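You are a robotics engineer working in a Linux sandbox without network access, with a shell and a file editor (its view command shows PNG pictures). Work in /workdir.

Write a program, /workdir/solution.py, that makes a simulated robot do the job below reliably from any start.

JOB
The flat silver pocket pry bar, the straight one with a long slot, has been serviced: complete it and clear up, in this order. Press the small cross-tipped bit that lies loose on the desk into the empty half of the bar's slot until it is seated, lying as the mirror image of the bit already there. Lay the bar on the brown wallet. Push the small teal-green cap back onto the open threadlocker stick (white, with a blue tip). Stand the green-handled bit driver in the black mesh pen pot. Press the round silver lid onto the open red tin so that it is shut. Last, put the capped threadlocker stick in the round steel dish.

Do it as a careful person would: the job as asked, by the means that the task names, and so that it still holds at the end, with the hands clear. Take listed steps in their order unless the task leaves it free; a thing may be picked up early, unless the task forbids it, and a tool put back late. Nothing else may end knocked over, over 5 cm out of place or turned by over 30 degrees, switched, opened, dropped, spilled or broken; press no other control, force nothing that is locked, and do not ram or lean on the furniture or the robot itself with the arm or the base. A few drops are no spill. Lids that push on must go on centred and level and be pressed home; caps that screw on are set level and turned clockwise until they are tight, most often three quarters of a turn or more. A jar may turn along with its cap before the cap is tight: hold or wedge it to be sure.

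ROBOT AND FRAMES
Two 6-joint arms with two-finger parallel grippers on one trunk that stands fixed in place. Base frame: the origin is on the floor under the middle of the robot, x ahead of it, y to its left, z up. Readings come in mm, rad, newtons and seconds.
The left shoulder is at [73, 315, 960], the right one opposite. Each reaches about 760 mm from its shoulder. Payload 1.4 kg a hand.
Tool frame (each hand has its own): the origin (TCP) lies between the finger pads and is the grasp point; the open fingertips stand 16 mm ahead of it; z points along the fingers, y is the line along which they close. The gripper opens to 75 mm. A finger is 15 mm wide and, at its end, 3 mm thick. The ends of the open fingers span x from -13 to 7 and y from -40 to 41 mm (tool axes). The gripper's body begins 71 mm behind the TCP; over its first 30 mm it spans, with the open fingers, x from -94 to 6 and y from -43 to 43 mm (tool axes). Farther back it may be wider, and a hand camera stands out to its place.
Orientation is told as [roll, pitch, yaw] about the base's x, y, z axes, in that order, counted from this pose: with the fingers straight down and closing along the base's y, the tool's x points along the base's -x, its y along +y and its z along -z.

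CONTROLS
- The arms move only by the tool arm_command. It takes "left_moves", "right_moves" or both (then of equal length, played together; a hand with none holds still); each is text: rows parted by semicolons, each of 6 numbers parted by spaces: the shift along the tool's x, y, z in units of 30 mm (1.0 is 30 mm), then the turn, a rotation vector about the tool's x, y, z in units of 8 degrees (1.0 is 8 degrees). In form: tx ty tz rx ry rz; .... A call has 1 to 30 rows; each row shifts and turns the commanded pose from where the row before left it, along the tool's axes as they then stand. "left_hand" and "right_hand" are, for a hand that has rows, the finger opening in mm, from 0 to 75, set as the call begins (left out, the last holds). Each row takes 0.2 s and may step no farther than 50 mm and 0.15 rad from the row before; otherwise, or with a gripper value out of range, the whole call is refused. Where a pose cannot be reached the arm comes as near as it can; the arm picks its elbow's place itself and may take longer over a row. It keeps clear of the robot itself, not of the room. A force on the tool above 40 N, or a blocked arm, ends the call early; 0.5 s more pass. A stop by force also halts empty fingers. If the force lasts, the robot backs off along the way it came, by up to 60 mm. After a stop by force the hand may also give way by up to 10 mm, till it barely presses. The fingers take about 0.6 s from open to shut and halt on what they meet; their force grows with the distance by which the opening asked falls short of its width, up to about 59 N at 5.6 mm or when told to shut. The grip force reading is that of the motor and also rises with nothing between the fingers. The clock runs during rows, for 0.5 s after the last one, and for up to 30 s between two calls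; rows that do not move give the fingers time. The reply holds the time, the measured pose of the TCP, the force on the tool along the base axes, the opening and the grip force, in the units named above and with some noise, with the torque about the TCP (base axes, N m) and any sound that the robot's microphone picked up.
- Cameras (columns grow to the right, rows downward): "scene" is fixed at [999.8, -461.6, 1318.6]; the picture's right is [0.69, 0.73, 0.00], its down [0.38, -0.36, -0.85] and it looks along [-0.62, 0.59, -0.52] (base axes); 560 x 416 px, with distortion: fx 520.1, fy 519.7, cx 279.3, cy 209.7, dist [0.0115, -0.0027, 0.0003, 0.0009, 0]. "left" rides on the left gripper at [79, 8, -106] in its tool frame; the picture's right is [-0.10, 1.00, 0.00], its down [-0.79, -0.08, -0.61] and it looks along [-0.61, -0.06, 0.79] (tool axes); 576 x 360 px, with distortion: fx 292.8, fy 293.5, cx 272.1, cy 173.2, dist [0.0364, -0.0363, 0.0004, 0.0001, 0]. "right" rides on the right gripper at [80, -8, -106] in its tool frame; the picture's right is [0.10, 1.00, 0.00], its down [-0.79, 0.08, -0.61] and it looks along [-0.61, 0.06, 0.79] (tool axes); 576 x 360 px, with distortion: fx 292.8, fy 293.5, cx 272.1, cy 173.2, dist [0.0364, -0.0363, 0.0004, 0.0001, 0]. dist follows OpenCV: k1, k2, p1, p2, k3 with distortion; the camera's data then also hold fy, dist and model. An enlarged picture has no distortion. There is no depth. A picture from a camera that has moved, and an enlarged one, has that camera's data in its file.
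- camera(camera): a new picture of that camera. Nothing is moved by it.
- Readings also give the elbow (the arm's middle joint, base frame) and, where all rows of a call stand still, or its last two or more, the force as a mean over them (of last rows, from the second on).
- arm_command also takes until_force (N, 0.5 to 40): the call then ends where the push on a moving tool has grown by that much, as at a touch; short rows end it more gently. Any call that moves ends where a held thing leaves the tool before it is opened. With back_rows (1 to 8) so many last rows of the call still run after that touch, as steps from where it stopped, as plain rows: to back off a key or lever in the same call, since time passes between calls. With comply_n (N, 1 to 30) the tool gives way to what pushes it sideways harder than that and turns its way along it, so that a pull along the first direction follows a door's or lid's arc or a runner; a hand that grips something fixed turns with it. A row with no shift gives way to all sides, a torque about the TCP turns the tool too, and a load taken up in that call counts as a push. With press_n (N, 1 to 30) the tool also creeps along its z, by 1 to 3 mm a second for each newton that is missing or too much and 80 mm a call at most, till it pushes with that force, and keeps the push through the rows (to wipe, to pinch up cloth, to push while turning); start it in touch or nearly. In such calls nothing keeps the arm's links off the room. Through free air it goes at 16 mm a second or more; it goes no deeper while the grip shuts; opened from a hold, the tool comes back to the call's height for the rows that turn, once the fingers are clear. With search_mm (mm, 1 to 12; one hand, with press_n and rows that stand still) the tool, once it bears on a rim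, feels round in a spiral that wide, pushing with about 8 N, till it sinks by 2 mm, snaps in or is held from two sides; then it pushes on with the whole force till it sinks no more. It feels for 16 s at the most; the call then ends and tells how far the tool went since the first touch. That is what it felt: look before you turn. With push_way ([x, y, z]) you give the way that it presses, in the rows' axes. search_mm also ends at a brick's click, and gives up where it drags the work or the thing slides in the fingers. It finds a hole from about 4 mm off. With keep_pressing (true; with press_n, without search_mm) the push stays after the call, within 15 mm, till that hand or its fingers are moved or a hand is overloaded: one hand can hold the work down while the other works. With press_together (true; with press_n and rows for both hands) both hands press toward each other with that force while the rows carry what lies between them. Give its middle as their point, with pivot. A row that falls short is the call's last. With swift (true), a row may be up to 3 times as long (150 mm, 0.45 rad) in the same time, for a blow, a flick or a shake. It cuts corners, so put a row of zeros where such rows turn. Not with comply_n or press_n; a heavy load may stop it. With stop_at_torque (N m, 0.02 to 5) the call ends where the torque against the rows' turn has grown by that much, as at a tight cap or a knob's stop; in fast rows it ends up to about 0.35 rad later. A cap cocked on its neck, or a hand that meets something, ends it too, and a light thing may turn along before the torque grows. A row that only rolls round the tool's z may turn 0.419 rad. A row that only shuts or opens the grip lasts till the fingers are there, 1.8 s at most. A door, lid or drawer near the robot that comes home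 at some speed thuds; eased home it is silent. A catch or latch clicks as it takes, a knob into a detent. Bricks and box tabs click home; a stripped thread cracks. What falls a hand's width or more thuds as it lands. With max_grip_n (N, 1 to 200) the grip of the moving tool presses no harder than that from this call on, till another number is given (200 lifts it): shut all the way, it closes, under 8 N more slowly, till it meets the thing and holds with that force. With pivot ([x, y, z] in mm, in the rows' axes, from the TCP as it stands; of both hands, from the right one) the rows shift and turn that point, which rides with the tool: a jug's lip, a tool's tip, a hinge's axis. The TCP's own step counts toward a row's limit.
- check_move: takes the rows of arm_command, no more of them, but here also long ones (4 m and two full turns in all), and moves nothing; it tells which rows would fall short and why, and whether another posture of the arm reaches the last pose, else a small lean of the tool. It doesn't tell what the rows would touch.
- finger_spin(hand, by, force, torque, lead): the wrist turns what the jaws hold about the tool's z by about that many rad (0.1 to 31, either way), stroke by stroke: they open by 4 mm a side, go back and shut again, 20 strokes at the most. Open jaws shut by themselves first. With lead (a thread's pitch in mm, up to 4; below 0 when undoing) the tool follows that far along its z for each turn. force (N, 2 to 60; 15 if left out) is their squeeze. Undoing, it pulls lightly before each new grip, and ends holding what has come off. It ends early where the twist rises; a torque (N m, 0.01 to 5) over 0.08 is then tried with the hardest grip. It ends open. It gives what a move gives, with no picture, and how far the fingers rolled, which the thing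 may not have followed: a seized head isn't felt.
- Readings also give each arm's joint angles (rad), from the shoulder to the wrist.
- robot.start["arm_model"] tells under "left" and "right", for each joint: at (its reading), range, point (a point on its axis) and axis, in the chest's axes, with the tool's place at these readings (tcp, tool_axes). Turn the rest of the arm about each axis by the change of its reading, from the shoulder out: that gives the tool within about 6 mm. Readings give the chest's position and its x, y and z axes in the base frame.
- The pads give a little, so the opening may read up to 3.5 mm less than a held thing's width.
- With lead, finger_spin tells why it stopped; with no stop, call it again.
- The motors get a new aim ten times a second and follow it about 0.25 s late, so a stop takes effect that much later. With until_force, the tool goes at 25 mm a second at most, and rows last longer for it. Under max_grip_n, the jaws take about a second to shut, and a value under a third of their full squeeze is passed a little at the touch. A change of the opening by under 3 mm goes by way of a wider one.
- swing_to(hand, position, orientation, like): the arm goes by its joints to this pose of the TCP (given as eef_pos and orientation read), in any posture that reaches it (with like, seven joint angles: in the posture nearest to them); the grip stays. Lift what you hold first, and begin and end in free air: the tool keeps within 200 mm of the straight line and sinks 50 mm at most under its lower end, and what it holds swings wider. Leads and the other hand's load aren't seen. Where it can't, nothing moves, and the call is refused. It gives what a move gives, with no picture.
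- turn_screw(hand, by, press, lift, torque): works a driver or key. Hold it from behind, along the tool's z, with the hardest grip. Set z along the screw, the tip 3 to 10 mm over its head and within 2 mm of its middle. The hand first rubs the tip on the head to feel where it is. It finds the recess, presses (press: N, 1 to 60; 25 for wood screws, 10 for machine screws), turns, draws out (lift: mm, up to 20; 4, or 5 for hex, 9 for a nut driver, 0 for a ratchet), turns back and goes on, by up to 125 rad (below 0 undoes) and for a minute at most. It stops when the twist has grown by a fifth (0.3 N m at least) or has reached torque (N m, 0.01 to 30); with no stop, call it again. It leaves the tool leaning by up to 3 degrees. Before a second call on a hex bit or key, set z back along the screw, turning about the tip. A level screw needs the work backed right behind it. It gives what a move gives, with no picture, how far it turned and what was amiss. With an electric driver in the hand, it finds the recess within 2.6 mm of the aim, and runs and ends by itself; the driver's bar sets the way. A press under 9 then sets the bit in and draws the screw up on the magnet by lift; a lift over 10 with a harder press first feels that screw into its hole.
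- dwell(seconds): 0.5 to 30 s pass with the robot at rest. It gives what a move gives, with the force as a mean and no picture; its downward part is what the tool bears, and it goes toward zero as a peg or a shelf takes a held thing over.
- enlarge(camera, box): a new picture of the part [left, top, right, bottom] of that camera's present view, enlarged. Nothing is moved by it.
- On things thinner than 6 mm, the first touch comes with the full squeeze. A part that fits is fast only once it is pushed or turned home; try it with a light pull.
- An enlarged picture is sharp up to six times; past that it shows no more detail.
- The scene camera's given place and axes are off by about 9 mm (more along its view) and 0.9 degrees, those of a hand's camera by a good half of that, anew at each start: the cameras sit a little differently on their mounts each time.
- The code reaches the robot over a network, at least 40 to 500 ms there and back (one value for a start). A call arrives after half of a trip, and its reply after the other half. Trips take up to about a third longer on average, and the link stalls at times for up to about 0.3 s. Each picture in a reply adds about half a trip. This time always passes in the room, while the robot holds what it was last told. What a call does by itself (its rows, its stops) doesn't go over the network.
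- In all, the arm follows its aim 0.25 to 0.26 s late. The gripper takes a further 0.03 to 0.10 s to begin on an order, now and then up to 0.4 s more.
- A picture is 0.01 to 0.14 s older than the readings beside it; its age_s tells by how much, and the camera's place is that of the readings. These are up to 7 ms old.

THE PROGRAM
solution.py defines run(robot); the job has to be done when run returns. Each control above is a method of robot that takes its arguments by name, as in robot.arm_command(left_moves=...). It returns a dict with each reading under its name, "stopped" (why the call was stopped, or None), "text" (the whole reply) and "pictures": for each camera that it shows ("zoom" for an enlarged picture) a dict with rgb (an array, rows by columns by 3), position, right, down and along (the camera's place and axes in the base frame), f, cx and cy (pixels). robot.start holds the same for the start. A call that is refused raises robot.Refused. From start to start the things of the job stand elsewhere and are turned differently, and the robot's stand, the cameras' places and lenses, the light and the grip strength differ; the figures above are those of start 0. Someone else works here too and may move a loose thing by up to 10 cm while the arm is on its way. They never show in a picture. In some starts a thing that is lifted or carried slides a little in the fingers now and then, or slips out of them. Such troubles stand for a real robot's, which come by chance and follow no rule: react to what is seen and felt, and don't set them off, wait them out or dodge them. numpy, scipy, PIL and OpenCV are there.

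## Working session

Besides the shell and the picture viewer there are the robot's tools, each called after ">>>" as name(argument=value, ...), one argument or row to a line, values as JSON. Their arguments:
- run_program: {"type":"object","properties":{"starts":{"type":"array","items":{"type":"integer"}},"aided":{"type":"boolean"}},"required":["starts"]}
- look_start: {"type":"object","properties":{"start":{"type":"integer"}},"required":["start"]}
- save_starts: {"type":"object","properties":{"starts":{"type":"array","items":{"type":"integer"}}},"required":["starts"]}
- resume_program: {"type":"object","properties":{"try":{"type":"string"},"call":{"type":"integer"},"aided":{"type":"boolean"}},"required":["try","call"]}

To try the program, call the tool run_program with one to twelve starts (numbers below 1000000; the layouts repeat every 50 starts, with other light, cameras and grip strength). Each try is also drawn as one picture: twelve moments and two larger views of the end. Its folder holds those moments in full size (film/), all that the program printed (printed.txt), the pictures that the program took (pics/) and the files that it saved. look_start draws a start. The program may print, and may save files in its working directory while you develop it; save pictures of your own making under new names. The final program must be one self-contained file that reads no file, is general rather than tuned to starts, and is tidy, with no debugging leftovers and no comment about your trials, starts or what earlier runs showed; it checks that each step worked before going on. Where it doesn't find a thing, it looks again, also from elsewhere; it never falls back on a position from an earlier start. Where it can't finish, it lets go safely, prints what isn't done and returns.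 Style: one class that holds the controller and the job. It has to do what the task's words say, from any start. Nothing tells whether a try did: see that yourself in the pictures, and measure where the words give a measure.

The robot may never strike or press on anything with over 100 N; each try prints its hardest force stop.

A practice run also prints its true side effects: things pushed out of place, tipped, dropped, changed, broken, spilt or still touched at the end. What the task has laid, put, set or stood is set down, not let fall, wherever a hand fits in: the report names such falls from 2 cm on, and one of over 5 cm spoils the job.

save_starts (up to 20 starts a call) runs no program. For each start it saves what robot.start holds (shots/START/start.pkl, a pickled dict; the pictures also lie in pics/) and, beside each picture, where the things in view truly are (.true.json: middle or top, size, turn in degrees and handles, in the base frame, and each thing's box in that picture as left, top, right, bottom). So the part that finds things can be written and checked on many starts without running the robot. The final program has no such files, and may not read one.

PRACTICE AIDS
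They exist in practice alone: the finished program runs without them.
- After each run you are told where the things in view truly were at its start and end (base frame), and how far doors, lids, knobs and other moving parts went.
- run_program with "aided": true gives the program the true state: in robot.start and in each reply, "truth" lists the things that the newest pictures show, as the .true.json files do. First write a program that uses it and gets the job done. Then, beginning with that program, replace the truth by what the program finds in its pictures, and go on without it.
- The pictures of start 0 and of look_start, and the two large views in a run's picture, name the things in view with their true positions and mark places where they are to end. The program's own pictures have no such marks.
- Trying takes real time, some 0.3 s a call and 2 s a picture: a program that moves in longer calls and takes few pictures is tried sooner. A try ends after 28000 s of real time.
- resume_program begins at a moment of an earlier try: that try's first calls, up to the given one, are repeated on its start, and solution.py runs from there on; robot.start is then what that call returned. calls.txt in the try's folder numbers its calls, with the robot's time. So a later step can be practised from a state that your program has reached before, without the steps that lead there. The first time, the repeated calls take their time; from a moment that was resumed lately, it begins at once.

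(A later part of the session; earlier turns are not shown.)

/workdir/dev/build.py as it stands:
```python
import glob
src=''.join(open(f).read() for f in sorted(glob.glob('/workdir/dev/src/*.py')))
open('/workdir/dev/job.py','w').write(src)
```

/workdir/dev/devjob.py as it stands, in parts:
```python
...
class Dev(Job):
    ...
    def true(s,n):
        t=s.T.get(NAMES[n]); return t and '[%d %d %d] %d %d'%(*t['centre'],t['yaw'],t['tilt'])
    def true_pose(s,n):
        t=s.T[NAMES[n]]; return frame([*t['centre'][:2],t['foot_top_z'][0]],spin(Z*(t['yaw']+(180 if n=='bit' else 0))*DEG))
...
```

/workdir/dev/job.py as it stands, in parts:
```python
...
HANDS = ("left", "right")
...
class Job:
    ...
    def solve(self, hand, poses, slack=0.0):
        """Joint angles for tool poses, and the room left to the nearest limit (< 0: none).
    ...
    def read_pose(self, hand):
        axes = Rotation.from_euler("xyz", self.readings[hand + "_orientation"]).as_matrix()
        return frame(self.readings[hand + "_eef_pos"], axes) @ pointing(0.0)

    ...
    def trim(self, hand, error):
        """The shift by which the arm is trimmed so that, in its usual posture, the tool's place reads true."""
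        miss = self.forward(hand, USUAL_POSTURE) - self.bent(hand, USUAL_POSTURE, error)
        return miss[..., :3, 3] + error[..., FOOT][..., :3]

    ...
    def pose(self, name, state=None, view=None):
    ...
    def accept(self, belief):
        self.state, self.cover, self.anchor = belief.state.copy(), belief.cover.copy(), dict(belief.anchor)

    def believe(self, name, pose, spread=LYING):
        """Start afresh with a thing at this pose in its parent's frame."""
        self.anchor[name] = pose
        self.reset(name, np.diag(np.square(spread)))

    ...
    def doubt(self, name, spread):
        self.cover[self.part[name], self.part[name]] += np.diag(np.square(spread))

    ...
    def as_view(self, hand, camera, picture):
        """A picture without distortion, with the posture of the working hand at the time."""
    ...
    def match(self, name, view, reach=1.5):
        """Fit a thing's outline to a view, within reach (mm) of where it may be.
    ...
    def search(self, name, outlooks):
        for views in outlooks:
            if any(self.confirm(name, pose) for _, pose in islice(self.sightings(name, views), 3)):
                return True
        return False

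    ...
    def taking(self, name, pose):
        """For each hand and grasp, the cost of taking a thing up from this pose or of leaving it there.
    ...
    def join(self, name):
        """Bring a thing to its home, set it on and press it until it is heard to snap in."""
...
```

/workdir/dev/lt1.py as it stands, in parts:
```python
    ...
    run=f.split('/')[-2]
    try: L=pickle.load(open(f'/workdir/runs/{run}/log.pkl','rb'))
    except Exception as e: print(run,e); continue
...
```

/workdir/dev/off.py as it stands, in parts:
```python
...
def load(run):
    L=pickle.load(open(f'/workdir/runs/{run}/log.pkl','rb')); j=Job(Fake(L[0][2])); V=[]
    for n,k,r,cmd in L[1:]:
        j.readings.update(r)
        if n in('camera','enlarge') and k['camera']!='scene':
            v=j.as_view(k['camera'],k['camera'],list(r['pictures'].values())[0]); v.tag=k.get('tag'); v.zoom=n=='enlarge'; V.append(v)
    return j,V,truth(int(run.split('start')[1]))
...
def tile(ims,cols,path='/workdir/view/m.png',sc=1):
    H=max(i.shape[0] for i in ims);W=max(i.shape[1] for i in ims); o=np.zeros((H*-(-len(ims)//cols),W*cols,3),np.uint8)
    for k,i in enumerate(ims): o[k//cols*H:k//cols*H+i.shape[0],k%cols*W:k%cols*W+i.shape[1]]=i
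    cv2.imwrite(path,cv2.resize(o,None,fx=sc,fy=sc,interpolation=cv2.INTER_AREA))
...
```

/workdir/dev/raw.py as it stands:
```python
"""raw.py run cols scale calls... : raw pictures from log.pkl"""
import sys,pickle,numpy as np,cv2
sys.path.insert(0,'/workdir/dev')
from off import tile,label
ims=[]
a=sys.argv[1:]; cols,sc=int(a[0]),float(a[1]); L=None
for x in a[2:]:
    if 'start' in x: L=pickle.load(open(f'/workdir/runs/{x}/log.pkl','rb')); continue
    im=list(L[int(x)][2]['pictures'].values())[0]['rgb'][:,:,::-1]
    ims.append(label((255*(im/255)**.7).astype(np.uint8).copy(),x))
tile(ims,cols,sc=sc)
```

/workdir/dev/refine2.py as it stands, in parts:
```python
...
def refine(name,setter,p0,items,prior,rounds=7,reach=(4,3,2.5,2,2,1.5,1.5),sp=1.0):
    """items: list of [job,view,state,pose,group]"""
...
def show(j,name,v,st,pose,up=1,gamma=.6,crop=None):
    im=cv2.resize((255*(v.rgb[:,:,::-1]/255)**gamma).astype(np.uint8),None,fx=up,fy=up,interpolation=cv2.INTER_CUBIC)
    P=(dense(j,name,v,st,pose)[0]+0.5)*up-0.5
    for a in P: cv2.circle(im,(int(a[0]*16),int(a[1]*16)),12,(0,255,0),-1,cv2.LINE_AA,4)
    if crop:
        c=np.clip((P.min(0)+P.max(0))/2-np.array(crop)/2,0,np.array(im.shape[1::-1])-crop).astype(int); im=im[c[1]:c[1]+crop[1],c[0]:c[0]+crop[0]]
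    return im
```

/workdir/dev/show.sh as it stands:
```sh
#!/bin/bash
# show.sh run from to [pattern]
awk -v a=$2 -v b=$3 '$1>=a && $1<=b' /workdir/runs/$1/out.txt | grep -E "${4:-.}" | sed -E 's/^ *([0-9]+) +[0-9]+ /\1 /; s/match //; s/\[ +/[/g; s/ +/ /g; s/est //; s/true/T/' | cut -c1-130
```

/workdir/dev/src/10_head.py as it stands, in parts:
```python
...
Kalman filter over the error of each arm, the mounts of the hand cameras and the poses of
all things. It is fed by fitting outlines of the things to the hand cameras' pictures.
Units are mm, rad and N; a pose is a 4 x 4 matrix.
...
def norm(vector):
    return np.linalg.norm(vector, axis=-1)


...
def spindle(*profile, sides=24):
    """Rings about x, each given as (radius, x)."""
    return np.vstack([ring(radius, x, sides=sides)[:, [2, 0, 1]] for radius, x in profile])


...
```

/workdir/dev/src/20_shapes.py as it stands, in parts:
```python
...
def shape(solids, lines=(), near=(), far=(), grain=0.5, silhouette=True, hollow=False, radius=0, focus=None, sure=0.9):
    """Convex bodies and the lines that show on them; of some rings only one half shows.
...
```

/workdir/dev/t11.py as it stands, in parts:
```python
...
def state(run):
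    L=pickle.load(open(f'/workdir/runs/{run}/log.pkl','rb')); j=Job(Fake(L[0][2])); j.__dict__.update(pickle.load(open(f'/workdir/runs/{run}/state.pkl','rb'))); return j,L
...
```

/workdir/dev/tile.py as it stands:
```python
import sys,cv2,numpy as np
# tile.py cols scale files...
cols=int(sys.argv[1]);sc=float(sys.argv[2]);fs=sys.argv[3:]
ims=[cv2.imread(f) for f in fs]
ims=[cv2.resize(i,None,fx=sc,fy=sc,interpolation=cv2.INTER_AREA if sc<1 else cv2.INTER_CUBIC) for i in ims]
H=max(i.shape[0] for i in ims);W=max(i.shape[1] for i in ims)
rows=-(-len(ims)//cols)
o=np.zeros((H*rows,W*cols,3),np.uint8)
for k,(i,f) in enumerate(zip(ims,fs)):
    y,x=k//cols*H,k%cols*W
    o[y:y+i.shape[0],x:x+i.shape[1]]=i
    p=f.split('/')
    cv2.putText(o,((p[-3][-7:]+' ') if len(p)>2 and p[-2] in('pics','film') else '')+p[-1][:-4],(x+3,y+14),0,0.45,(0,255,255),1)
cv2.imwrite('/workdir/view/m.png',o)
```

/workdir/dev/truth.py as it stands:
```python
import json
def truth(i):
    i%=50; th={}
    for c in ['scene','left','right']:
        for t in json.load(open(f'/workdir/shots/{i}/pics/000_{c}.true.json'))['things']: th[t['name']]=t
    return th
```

```bash
cd /workdir; cat dev/ovs.sh; python dev/tile.py 3 0.95 runs/029_start11/ov/{222,247}.jpg runs/029_start16/ov/{220,240,259}.jpg runs/029_start11/ov/221.jpg
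```

```text
#!/bin/bash
# ovs.sh run cols scale n n n
r=$1; c=$2; s=$3; shift 3; python /workdir/dev/tile.py $c $s $(for n in "$@"; do printf "/workdir/runs/$r/ov/%03d.jpg " $n; done)
```

View /workdir/view/m.png

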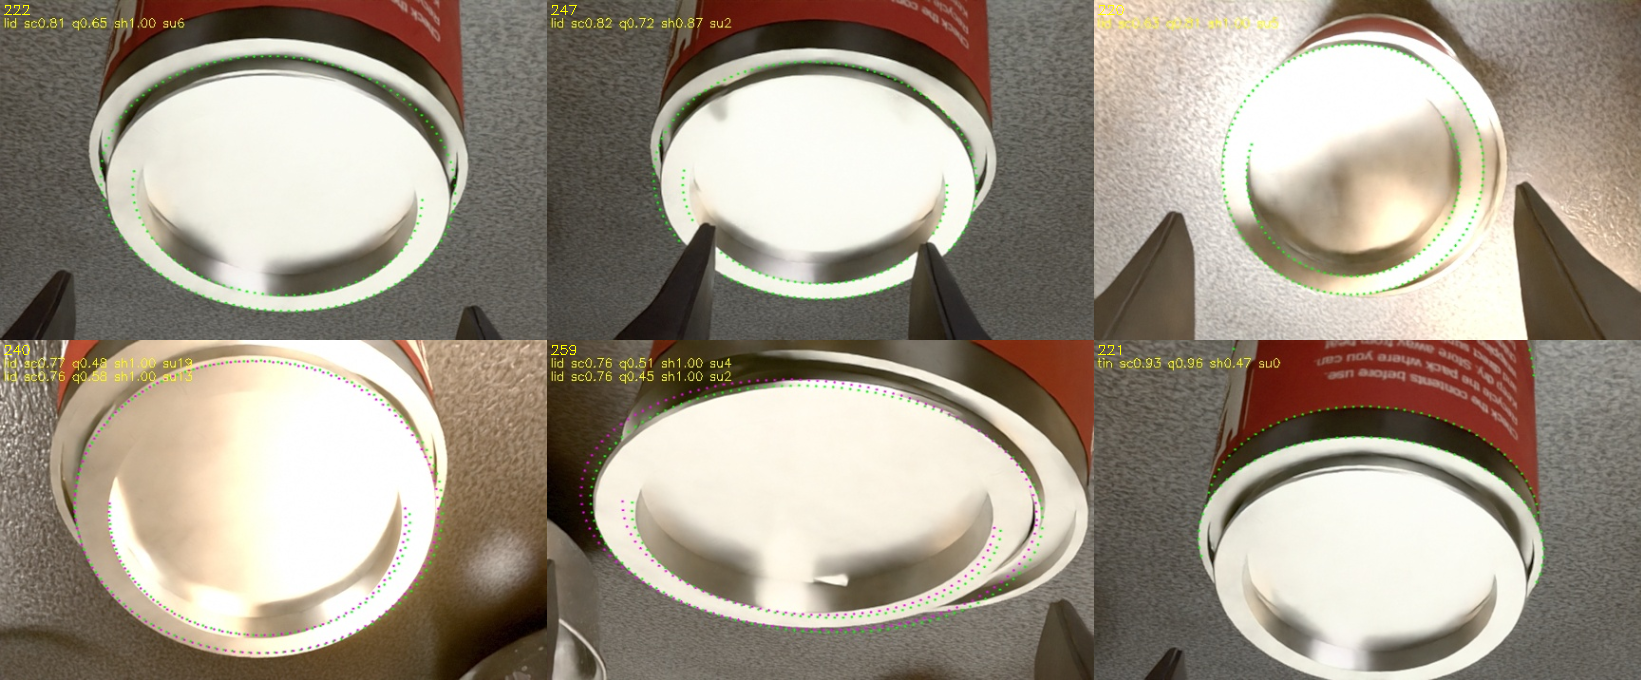

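```bash
cd /workdir; for s in 1 2 4 6 7 9 10 13 17; do echo -n "$s: "; awk '/STEP shut_tin/{f=1} /STEP put_stick/{f=0} f' runs/029_start$s/out.txt | python -c "
import sys,re
L=sys.stdin.read().split('\n'); o=[]
for i,l in enumerate(L):
    if 'PLAN' in l: o.append(re.search(r'tilt \d+',l)[0])
    if 'RELEASE' in l:
        o.append('REL'+re.sub(' +',' ',l.split('lid')[1]))
        t=[x for x in L[i:] if ' tin ' in x][0]; d=[x for x in L[i:] if ' lid sc' in x][0]
        f=lambda x,k: [float(v) for v in re.findall(r'-?[\d.]+',x.split(k)[1])[:5]]
        o.append('est(%.1f %.1f %d) true(%d %d %d)'%(f(d,'est')[0]-f(t,'est')[0],f(d,'est')[1]-f(t,'est')[1],f(d,'est')[4],f(d,'true')[0]-f(t,'true')[0],f(d,'true')[1]-f(t,'true')[1],f(d,'true')[4]))
    if 'press None' in l:
        k=max(j for j in range(i) if 'descend' in L[j]); o.append('F:'+' '.join(('*' if 'snap' in x else x.split(',')[-1][:-1].strip().split('.')[0]) for x in L[k+1:i] if 'settle' not in x))
print(*o)"; done
```

```text
1: tilt 20 REL [-0.6 -0.6 57.2] est(-0.1 0.2 0) true(0 0 0) F:4 6 12 15 17 18 * 16 0
2: tilt 5 REL [-0.1 -0.1 55.5] est(0.0 -0.3 1) true(0 -1 0) F:3 8 11 14 19 * 23 0
4: tilt 5 REL [ 1.4 -0.4 55.4] est(-0.1 -1.0 3) true(0 0 0) F:1 6 10 13 18 20 * 22 1
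6: tilt 0 REL [-0.8 0.5 55. ] est(-1.0 -0.8 4) true(0 0 0) F:2 7 10 13 18 23 25 * 25 2
7: tilt 0 REL [-0.2 0.2 54.6] est(-1.4 -0.7 0) true(0 0 0) F:5 8 12 18 21 24 * 29 4
9: tilt 5 REL [-0.7 -0.5 57.1] est(0.5 -0.5 2) true(1 0 0) F:3 7 10 14 19 23 * 25 3
10: tilt 10 REL [ 0.4 0.2 56. ] est(0.8 0.4 3) true(0 1 0) F:3 7 10 14 19 23 * 23 1
13: tilt 0 REL [ 1.6 -0.1 56. ] est(1.6 -1.3 2) true(3 -1 3) F:4 9 10 16 20 23 25 26 27 3 F:6 8 13 17 21 24 26 25 25 5 F:3 8 11 17 20 23 24 26 25 2 tilt 5 REL [ 0.1 -0.4 55.8] est(-0.3 -0.1 1) true(-1 0 0) F:2 7 10 16 20 23 * 25 4
17: tilt 5 REL [-0.2 0.1 55.4] est(-0.2 0.6 0) true(0 0 0) F:3 7 11 15 20 22 * 24 1
```

```bash
cd /workdir; dev/show.sh 029_start7 212 395 | grep -v '^[0-9]* \[' | grep -v settle | grep -v 'fingers' | cut -c1-110 | head -90
```

```text
212 STEP stand_driver
212 PLAN driver right tilt 20 [-41. 0. 19.] 8.5s ('VIA', array([321., -64.]), 70)
215 r f559 driver sc0.53 q0.42 sh0.89 su3 [291.1 -54. 771.5] -21 0 T [291 -55 771] -21 0
215 r f559 driver sc0.53 q0.44 sh0.89 su2 [290. -53.7 771.5] -21 0 T [291 -55 771] -21 0
217 r f513 driver sc0.51 q0.45 sh0.87 su2 [290.8 -53.7 771.5] -21 0 T [291 -55 771] -21 0
217 r f513 driver sc0.52 q0.47 sh0.86 su1 [290.4 -53.2 771.5] -21 0 T [291 -55 771] -21 0
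219 r f450 driver sc0.37 q0.30 sh0.75 su5 [290.6 -53.8 771.5] -21 0 T [291 -55 771] -21 0
219 r f450 driver sc0.36 q0.56 sh0.72 su6 [291.1 -52.8 771.5] -20 0 T [291 -55 771] -21 0
219 SETBACK Setback('the driver is not where it was')
220 SEARCH driver 
229 r f935 driver sc0.61 q0.53 sh0.90 su1 [293.6 -54.8 771.5] -21 0 T [291 -55 771] -21 0
229 r f935 driver sc0.31 q0.21 sh0.93 su4 [294.4 -65.7 771.5] 157 0 T [291 -55 771] -21 0
229 PLAN driver left tilt 20 [-41. 0. 19.] 7.7s ('VIA', array([357., -27.]), 24)
233 l f590 driver sc0.50 q0.50 sh0.89 su8 [293.3 -55.1 771.5] -20 0 T [291 -55 771] -21 0
233 l f590 driver sc0.51 q0.49 sh0.89 su8 [292.9 -55.2 771.5] -20 0 T [291 -55 771] -21 0
235 l f511 driver sc0.46 q0.48 sh0.82 su7 [293.1 -55.3 771.5] -20 0 T [291 -55 771] -21 0
235 l f511 driver sc0.47 q0.52 sh0.82 su6 [292.6 -55.6 771.5] -20 0 T [291 -55 771] -21 0
238 l f518 driver sc0.48 q0.41 sh0.83 su6 [293. -55.2 771.5] -20 0 T [291 -55 771] -21 0
238 l f518 driver sc0.47 q0.43 sh0.83 su5 [292.7 -55.3 771.5] -20 0 T [291 -55 771] -21 0
240 l f448 driver sc0.36 q0.55 sh0.67 su10 [293. -55. 771.5] -20 0 T [291 -55 771] -21 0
240 l f448 driver sc0.41 q0.58 sh0.67 su8 [294.3 -54.9 771.5] -20 0 T [291 -55 771] -21 0
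240 SETBACK Setback('the driver is not where it was')
241 SEARCH driver 
248 r f921 driver sc0.60 q0.46 sh0.90 su1 [292.8 -55. 771.5] -20 0 T [291 -55 771] -21 0
248 r f921 driver sc0.30 q0.22 sh0.93 su7 [284.9 -62.8 771.5] 157 0 T [291 -55 771] -21 0
248 PLAN driver right tilt 20 [-41. 0. 19.] 6.4s ('VIA', array([320., -64.]), 70)
251 r f586 driver sc0.50 q0.38 sh0.89 su6 [292. -54.4 771.5] -20 0 T [291 -55 771] -21 0
251 r f586 driver sc0.49 q0.38 sh0.89 su1 [290.4 -53.8 771.5] -21 0 T [291 -55 771] -21 0
253 r f511 driver sc0.53 q0.39 sh0.87 su3 [291.8 -54.3 771.5] -21 0 T [291 -55 771] -21 0
253 r f511 driver sc0.53 q0.41 sh0.88 su1 [291. -53.6 771.5] -21 0 T [291 -55 771] -21 0
255 r f446 driver sc0.37 q0.52 sh0.71 su6 [291.7 -54.1 771.5] -21 0 T [291 -55 771] -21 0
255 r f446 driver sc0.37 q0.51 sh0.71 su5 [292.3 -53.6 771.5] -20 0 T [291 -55 771] -21 0
255 SETBACK Setback('the driver is not where it was')
256 SEARCH driver 
264 r f913 driver sc0.60 q0.52 sh0.90 su1 [293.5 -54.2 771.5] -20 0 T [291 -55 771] -21 0
264 r f913 driver sc0.31 q0.18 sh0.93 su4 [292.8 -64.7 771.5] 157 0 T [291 -55 771] -21 0
264 PLAN driver right tilt 20 [-41. 0. 19.] 6.8s ('VIA', array([321., -63.]), 70)
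267 r f593 driver sc0.52 q0.35 sh0.88 su6 [292.2 -54. 771.5] -20 0 T [291 -55 771] -21 0
267 r f593 driver sc0.52 q0.38 sh0.88 su2 [290.6 -53.9 771.5] -21 0 T [291 -55 771] -21 0
269 r f508 driver sc0.50 q0.41 sh0.86 su2 [292. -54. 771.5] -20 0 T [291 -55 771] -21 0
269 r f508 driver sc0.50 q0.43 sh0.86 su1 [291.6 -53.9 771.5] -21 0 T [291 -55 771] -21 0
271 r f446 driver sc0.39 q0.52 sh0.70 su7 [291.9 -53.6 771.5] -20 0 T [291 -55 771] -21 0
271 r f446 driver sc0.39 q0.39 sh0.71 su1 [291.7 -52.5 771.5] -21 0 T [291 -55 771] -21 0
271 SETBACK Setback('the driver is not where it was')
272 SEARCH driver 
281 r f925 driver sc0.60 q0.55 sh0.90 su1 [292.8 -54.6 771.5] -21 0 T [291 -55 771] -21 0
281 r f925 driver sc0.31 q0.19 sh0.93 su4 [293.4 -65.2 771.5] 156 0 T [291 -55 771] -21 0
281 PLAN driver left tilt 20 [-41. 0. 19.] 7.0s ('VIA', array([356., -27.]), 24)
285 l f600 driver sc0.51 q0.53 sh0.88 su5 [292.7 -54.4 771.5] -21 0 T [291 -55 771] -21 0
285 l f600 driver sc0.50 q0.44 sh0.88 su4 [292.4 -54.4 771.5] -20 0 T [291 -55 771] -21 0
287 l f518 driver sc0.49 q0.61 sh0.83 su9 [292.9 -54.4 771.5] -21 0 T [291 -55 771] -21 0
287 l f518 driver sc0.50 q0.60 sh0.84 su7 [293.5 -54.4 771.5] -21 0 T [291 -55 771] -21 0
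289 l f452 driver sc0.45 q0.49 sh0.69 su3 [292.7 -54.2 771.5] -20 0 T [291 -55 771] -21 0
289 l f452 driver sc0.45 q0.62 sh0.69 su5 [293.3 -53.8 771.5] -20 0 T [291 -55 771] -21 0
290 TAKE driver width 24.7 [-45.4 0.9 3.5]
293 l f428 driver sc0.44 q0.38 sh0.65 su3 [359.6 -26. 805.7] 25 5 T [359 -26 806] 25 0
293 l f428 driver sc0.46 q0.52 sh0.65 su2 [357.7 -26.9 807.9] 25 6 T [359 -26 806] 25 0
302 descend True
302 RELEASE driver [-104. 211.3 7.1]
306 l f443 driver sc0.47 q0.48 sh0.88 su5 [357.8 -27. 771.5] 24 0 T [359 -27 771] 24 0
306 l f443 driver sc0.52 q0.43 sh0.88 su3 [357.7 -26.5 771.5] 25 0 T [359 -27 771] 24 0
306 PLAN driver left tilt 10 [-48. 0. 19.] 1.7s 
309 l f626 driver sc0.61 q0.55 sh0.61 su11 [359.2 -26.3 771.5] 24 0 T [359 -27 771] 24 0
309 l f626 driver sc0.63 q0.45 sh0.61 su1 [361.5 -24.9 771.5] 25 0 T [359 -27 771] 24 0
311 l f579 driver sc0.62 q0.58 sh0.59 su7 [359.4 -26.3 771.5] 24 0 T [359 -27 771] 24 0
311 l f579 driver sc0.62 q0.38 sh0.58 su1 [360.8 -25.6 771.5] 25 0 T [359 -27 771] 24 0
315 l f563 driver sc0.65 q0.47 sh0.60 su1 [359.5 -26.2 771.5] 24 0 T [359 -27 771] 24 0
315 l f563 driver sc0.65 q0.50 sh0.60 su0 [360. -26. 771.5] 24 0 T [359 -27 771] 24 0
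320 l f506 driver sc0.60 q0.64 sh0.57 su5 [359.5 -26.3 771.5] 24 0 T [359 -27 771] 24 0
320 l f506 driver sc0.60 q0.63 sh0.57 su2 [359.1 -27.3 771.5] 24 0 T [359 -27 771] 24 0
321 TAKE driver width 24.8 [44.1 0.5 26.9]
322 SETBACK Setback('the driver has slipped out')
323 STOP clock: 609.4
324 SEARCH driver 
332 r f898 driver sc0.61 q0.53 sh0.91 su2 [366.5 -38.4 771.5] -40 0 T [366 -38 771] -40 0
332 r f898 driver sc0.35 q0.23 sh0.92 su5 [354.2 -41.8 771.5] 138 0 T [366 -38 771] -40 0
332 PLAN driver right tilt 15 [-46. -2. 25.] 5.2s 
335 r f710 driver sc0.71 q0.61 sh0.44 su8 [367.7 -38.5 771.5] -40 0 T [366 -38 771] -40 0
335 r f710 driver sc0.71 q0.55 sh0.44 su5 [369.3 -39.1 771.5] -39 0 T [366 -38 771] -40 0
337 r f593 driver sc0.66 q0.52 sh0.48 su3 [367.9 -38.5 771.5] -39 0 T [366 -38 771] -40 0
337 r f593 driver sc0.66 q0.54 sh0.48 su2 [368.5 -38.4 771.5] -39 0 T [366 -38 771] -40 0
339 r f526 driver sc0.56 q0.50 sh0.50 su2 [368. -38.5 771.5] -39 0 T [366 -38 771] -40 0
339 r f526 driver sc0.56 q0.48 sh0.50 su1 [368.7 -38.6 771.5] -39 0 T [366 -38 771] -40 0
340 TAKE driver width 22.9 [46.8 5.6 25.2]
342 r f513 driver sc0.55 q0.44 sh0.45 su0 [368.3 -37. 785.1] -40 15 T [367 -37 784] -40 4
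342 r f513 driver sc0.55 q0.31 sh0.48 su0 [368.3 -36.6 784.4] -40 15 T [367 -37 784] -40 4
343 STOP clock: 653.9
344 SETBACK Setback('the right arm was stopped: stopped in row 8 (right hand): the held thing left the tool; t
344 SEARCH driver 
352 r f912 driver sc0.62 q0.48 sh0.93 su2 [389.5 -27.1 771.5] -58 0 T [390 -26 771] -58 60
```

```bash
cd /workdir; python dev/tile.py 3 0.95 runs/029_start7/ov/{215,219,229,320,339,342}.jpg; cp view/m.png view/a.png; python dev/raw.py 2 1.4 029_start7 229 219 029_start1 $(grep -m1 -E 'match . f[0-9]+ driver' <(awk '/STEP stand_driver/{f=1} f' runs/029_start1/out.txt) | awk '{print $1}') 029_start13 $(grep -m1 -E 'match . f[0-9]+ driver' <(awk '/STEP stand_driver/{f=1} f' runs/029_start13/out.txt) | awk '{print $1}')
```

```text
(no output)
```

View /workdir/view/a.png

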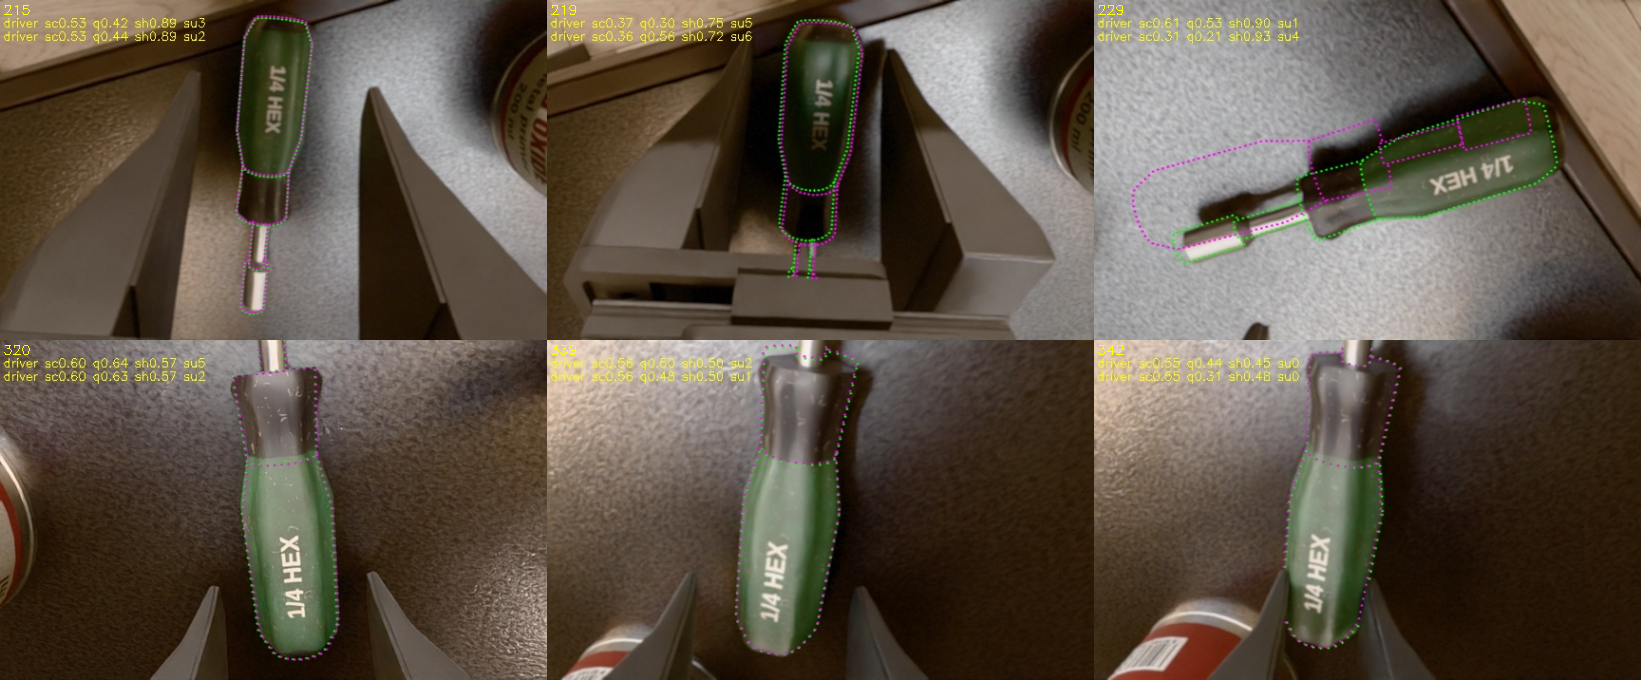

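View /workdir/view/m.png

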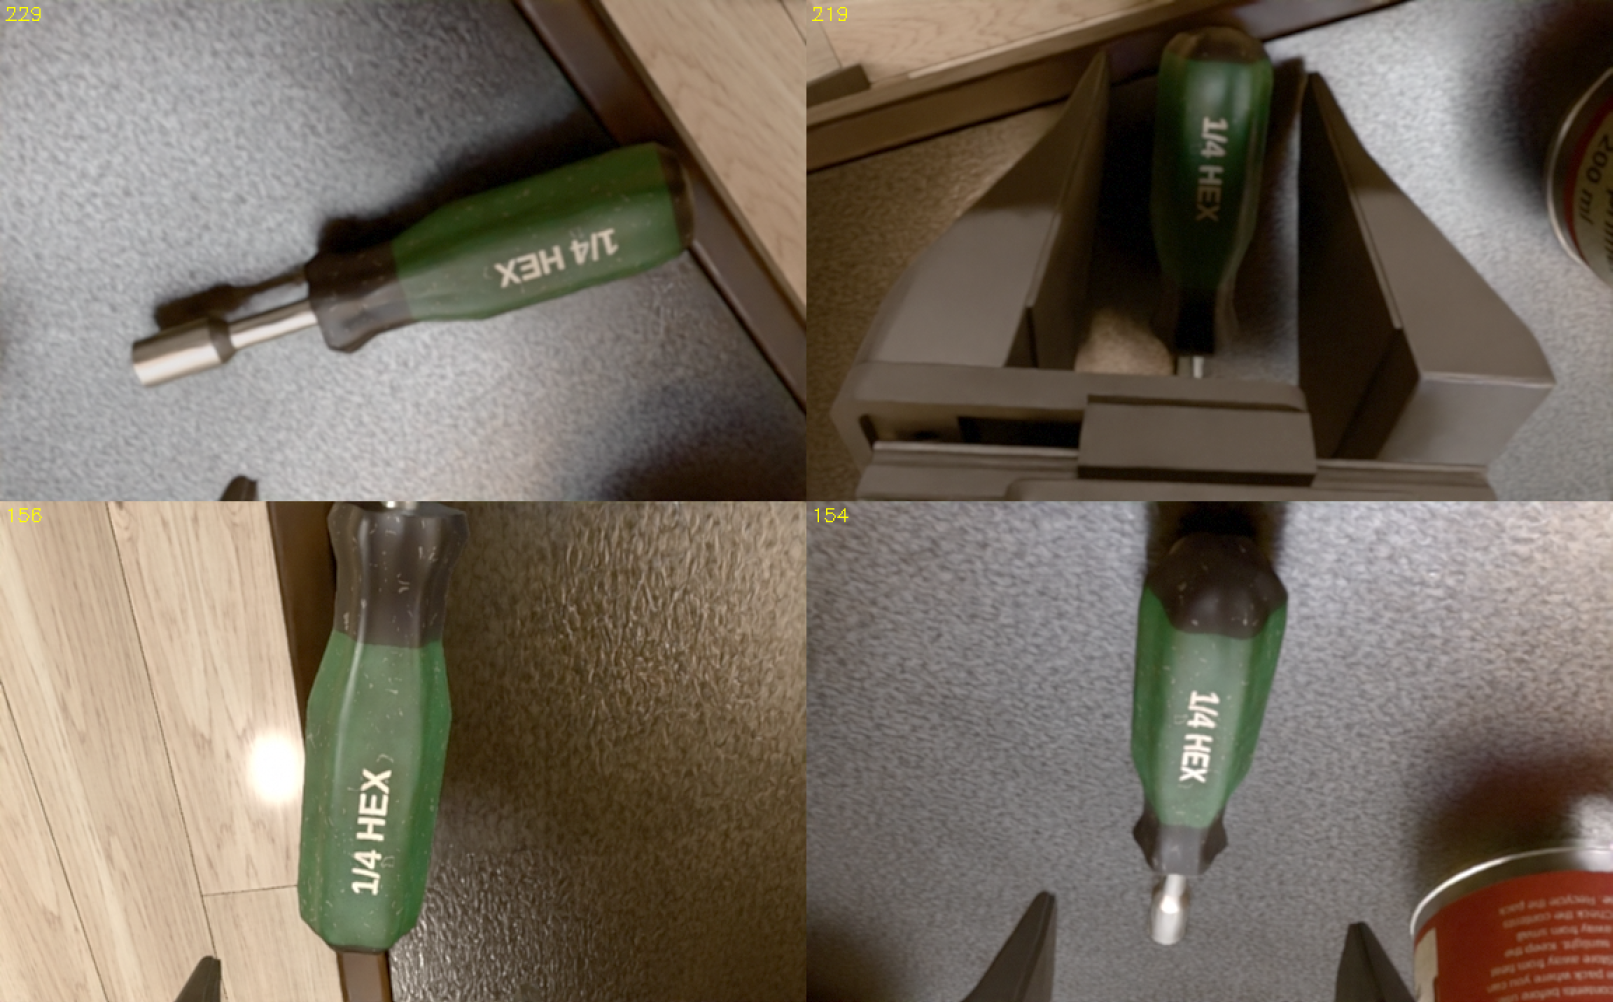

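```bash
cd /workdir/dev; cat > t9.py <<'E'
from off import *
import glob
def restore(run,tag):
    j=Job.__new__(Job); j.__dict__.update(pickle.load(open(f'/workdir/runs/{run}/ck_{tag}.pkl','rb'))); j.__dict__.setdefault('mishaps',[]); return j
if __name__=='__main__':
  for f in sorted(glob.glob('/workdir/runs/029_*')):
    j=restore(f.split('/')[-1],'cap_stick'); print(f[-7:],[j.trim(h,j.state[j.part[h]]).round() for h in HANDS])
  j=restore('029_start34','cap_stick')
  for h in HANDS:
    for d in (0,10,20,30,40):
        P=j.pose('cap').copy(); u=P[:3,3]-j.arm[h].points[0]; u[2]=0; P[:3,3]-=d*u/norm(u)
        print(h,d,j.taking('cap',P).min(1))
E
python t9.py
```

```text
_start1 [array([ 1., -1.,  2.]), array([ 7., -2., -0.])]
start10 [array([ 8., -2.,  1.]), array([17., -1., -1.])]
start11 [array([-3., -6.,  0.]), array([ 7.,  2., -4.])]
start13 [array([ 9., -5.,  0.]), array([ 8.,  4., -1.])]
start16 [array([-20.,   1.,   3.]), array([-14.,  -0.,   3.])]
start17 [array([-9., -7.,  3.]), array([-2., -1., -0.])]
_start2 [array([-34.,   3.,   6.]), array([-3.,  1., -0.])]
start34 [array([-2.,  2.,  1.]), array([-12.,   6.,   4.])]
_start4 [array([ 3., -5., -0.]), array([-16.,  -0.,   5.])]
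_start6 [array([22., -5., -3.]), array([26.,  3., -4.])]
_start7 [array([ 8., -5., -2.]), array([ 9., -5., -5.])]
_start9 [array([7., 1., 1.]), array([ 8., -0., -1.])]
left 0 [inf inf]
left 10 [inf inf]
left 20 [inf inf]
left 30 [37.83   inf]
left 40 [11.95   inf]
right 0 [inf inf]
right 10 [inf inf]
right 20 [inf inf]
right 30 [inf inf]
right 40 [  inf 11.43]
```

```bash
cd /workdir; for s in 1 2 4 6 7 9 10 11 13 16 17 34; do echo -n "$s: "; awk '/STEP seat_bit/{f=1} /STEP lay_bar/{f=0} f' runs/029_start$s/out.txt | python -c "
import sys,re,numpy as np
L=sys.stdin.read().split('\n'); o=[]
f=lambda x,k: np.array([float(v) for v in re.findall(r'-?[\d.]+',x.split(k)[1])[:5]])
for i,l in enumerate(L):
    if 'PLAN bit' in l: o.append(re.search(r'tilt \d+',l)[0])
    if 'RELEASE bit' in l:
        o.append('REL'+re.sub(' +',' ',l.split('bit')[1]))
        t=[x for x in L[:i] if ' bar sc' in x][-1]; d=[x for x in L[:i] if ' bit sc' in x][-1]
        a=np.radians(f(t,'true')[3]); R=np.array([[np.cos(a),np.sin(a),0],[-np.sin(a),np.cos(a),0],[0,0,1]])
        o.append('err%s'%(R@((f(d,'est')-f(t,'est'))-(f(d,'true')-f(t,'true')))[:3]).round(1))
    if 'snap' in l: o.append('*')
    if 'descend' in l: o.append('d')
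    if 'press None' in l:
        k=max(j for j in range(i) if 'descend' in L[j]); o.append('F:'+' '.join(x.split(',')[-1][:-1].strip().split('.')[0] for x in L[k+1:i] if ' F ' in x))
print(*o)"; done;  for s in 1 2 4 6 7 9 10 11 13 16 17; do echo -n "$s: "; awk '/STEP cap_stick/{f=1} /STEP stand_dr/{f=0} f' runs/029_start$s/out.txt | python -c "
import sys,re,numpy as np
L=sys.stdin.read().split('\n'); o=[]
f=lambda x,k: np.array([float(v) for v in re.findall(r'-?[\d.]+',x.split(k)[1])[:5]])
for i,l in enumerate(L):
    if 'PLAN cap' in l: o.append(re.search(r'(left|right) tilt \d+',l)[0]); b=np.array([60,300 if 'left' in l else -300])
    if 'descend' in l:
        t=[x for x in L[:i] if ' stick sc' in x][-1]; d=[x for x in L[:i] if ' cap sc' in x][-1]
        v=f(t,'true')[:2]-b; a=np.arctan2(v[1],v[0]); R=np.array([[np.cos(a),np.sin(a),0],[-np.sin(a),np.cos(a),0],[0,0,1]])
        o.append('err%s'%(R@((f(d,'est')-f(t,'est'))-(f(d,'true')-f(t,'true')))[:3]).round(1)); o.append('d'+re.sub(' +',' ',re.search(r'\[.*?\]',L[i-1] if ' F ' in L[i-1] else L[i-2])[0]))
    if 'snap' in l: o.append('*')
    if 'press None' in l:
        k=max(j for j in range(i) if 'descend' in L[j]); o.append('F:'+' '.join(x.split(',')[-1][:-1].strip().split('.')[0] for x in L[k+1:i] if ' F ' in x))
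print(*o)"; done
```

```text
1: tilt 0 d REL [23. -0.3 11.2] err[0.1 0.1 1. ] * d F:-1
2: d tilt 0 d REL [23.5 -0.4 11.5] err[-0.5  0.3 -0.3] * d F:0
4: tilt 15 d REL [22.9 -0.2 12. ] err[0.4 0.9 1.6] d F:4 6 10 16 19 19 1 d * F:3 8 11 16 19 19 -0
6: d tilt 0 d REL [23.2 0.4 10.6] err[-0.   0.2  1.3] d * F:1 7 -1
7: d tilt 15 d REL [22.7 0.3 11.5] err[-0.4 -0.   1.1] d * F:2 1
9: tilt 0 d REL [22.8 0. 12.1] err[ 0.5 -0.8  0.4] d * F:3 8 0
10: tilt 0 d REL [22.9 -0. 11.7] err[-0.1  0.9  1.1] * d F:0
11: tilt 0 d REL [22.6 -0.5 11.7] err[-0.1 -0.  -0.1] * d F:-1
13: tilt 20 d REL [23.2 0.3 11.7] err[0.3 0.2 0.3] * d F:1
16: tilt 10 d REL [23.2 0.1 11.6] err[-0.9  0.7  1.2] * d F:-0
17: tilt 5 d REL [22.9 0.1 11.7] err[1.  0.8 1.1] d * F:2 0
34: tilt 25 d REL [22.4 0.4 12.3] err[ 0.7 -0.9  0.8] d * F:3 7 0
1: right tilt 21 err[ 0.4 -0.5 -0.2] d[ 1.5 0.8 -0.2] * F:2 6 9 13 1
2: right tilt 0 err[ 0.4 -0.3 -0.2] d[ 0.4 0.1 -0.7] * F:1 6 10 -0
4: right tilt 48 err[1.  0.5 0.2] d[2.6 1.1 5.6] * F:3 7 6 1
6: right tilt 0 err[-0.6  1.  -0.4] d[-0. 1.2 5.4] * F:3 6 9 1
7: right tilt 0 err[ 0.1  0.1 -0.3] d[2.1 0.3 6.3] * F:4 7 10 2
9: right tilt 24 err[ 0.  -0.1 -0.2] d[ 2.5 1.6 -0.5] * F:3 6 10 0
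10: right tilt 27 err[ 0.7  0.9 -0.3] d[ 1.8 1.6 -0.3] * F:2 6 10 -0
11: right tilt 27 err[ 0.1 -0.  -0.7] d[2.8 1.4 4.6] * F:2 6 10 1
13: left tilt 48 err[ 0.8 -0.6 -0.5] d[ 2.1 -0.8 6.1] * F:2 7 7 0
16: right tilt 36 err[ 0.1  0.4 -0.1] d[1.2 1.4 1.8] * F:2 6 10 -0
17: right tilt 30 err[ 0.6  0.3 -0.6] d[3.4 2.3 0.1] * F:2 7 10 0
```

```bash
cd /workdir/dev; cat > dr1.py <<'E'
from refine2 import *
import glob,re
def setter(p):
    hexa=lambda *a: spindle(*a,sides=6)+11.3*Z
    SHAPES['driver']=shape([hexa((p.r0,p.x0),(p.r1,p.x1),(p.r2,p.x2),(p.r3,p.x3),(p.r4,p.x4)),hexa((p.r4,p.x4),(p.r5,p.x5)),hexa((p.r5,p.x5),(p.r6,p.x6),(p.r7,p.x7)),
       spindle((p.r8,p.x7),(p.r8,p.x8))+11.3*Z,spindle((p.r8,p.x8),(p.r9,p.x9),(p.r9,p.x10))+11.3*Z])
p0=dict(r0=6,x0=-60.5,r1=10,x1=-57.5,r2=12.4,x2=-52,r3=13,x3=-17,r4=9.5,x4=-3,r5=8.7,x5=6,r6=10.8,x6=13,r7=8,x7=17,r8=3.1,x8=39,r9=4.9,x9=42,x10=61)
if __name__=='__main__':
  items=[]; old=[]
  for f in sorted(glob.glob('/workdir/runs/029*/out.txt')):
    run=f.split('/')[-2]; txt=open(f).read()
    if 'TAKE driver' not in txt: continue
    txt=txt[txt.index('STEP stand_driver'):txt.index('TAKE driver')]
    ks=sorted({int(l.split()[0]) for l in txt.split('\n') if re.search(r'match [lr] f\d+ driver ',l)}); ks=ks[:1]+ks[-1:]+ks[3:-1:4]
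    L=pickle.load(open(f'/workdir/runs/{run}/log.pkl','rb')); R={}; T={}
    for k,e in enumerate(L):
        R.update(e[2])
        for t in e[2].get('truth',[]): T[t['name']]=t
        if k in ks:
            from t9 import restore
            j=restore(run,'stand_driver'); j.readings.update(R); h=e[1]['camera']; j.arm[h].motors=j.solve(h,j.read_pose(h))[0]; j.arm[h].opening=46
            j.anchor={}; j.believe('driver',true_pose(T,'driver'),LYING/3); v=j.as_view(h,h,e[2]['pictures']['zoom'])
            ft=j.match('driver',v); old.append((ft.score,ft.quality)); j.accept(ft); v.cues=None; j.readings={}
            items.append([j,v,j.state,j.pose('driver'),len(items)])
    del L
  print(len(items),np.mean(old,0),np.min(old,0)); pickle.dump(items,open('/tmp/dr.pkl','wb'))
E
cat > dr2.py <<'E'
from dr1 import *
items=pickle.load(open('/tmp/dr.pkl','rb'))
def ev():
    o=[]
    for j,v,*_ in items:
        j.doubt('driver',LYING/5); f=j.match('driver',v); o.append((f.score,f.quality))
    print(np.mean(o,0),np.min(o,0))
ev(); setter(SimpleNamespace(**p0)); ev()
refine('driver',setter,p0,items,np.r_[1.5,1.5,.4,1*DEG,.4*DEG,2*DEG],sp=0.7); ev()
tile([show(it[0],'driver',it[1],it[0].match('driver',it[1]).state,it[0].pose('driver',it[0].match('driver',it[1]).state)) for it in items[::5][:6]],3,sc=.9)
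E
python dr1.py; python dr2.py
```

```text
28 [0.54 0.52] [0.34 0.34]
[0.59 0.55] [0.36 0.39]
[0.53 0.54] [0.4 0.4]
driver {'r0': 6.85, 'x0': -61.0, 'r1': 11.22, 'x1': -57.56, 'r2': 12.84, 'x2': -52.66, 'r3': 12.88, 'x3': -14.73, 'r4': 9.36, 'x4': -2.08, 'r5': 9.13, 'x5': 6.73, 'r6': 11.42, 'x6': 14.04, 'r7': 8.91, 'x7': 17.19, 'r8': 3.09, 'x8': 37.54, 'r9': 5.03, 'x9': 40.68, 'x10': 59.72} [0.69 0.64 0.66 0.68 0.68 0.7  0.63 0.64 0.46 0.45 0.74 0.67 0.6  0.58 0.55 0.53 0.68 0.43 0.61 0.64 0.35 0.48 0.51 0.52 0.61 0.57 0.5  0.53]
[0.6  0.67] [0.46 0.43]
```

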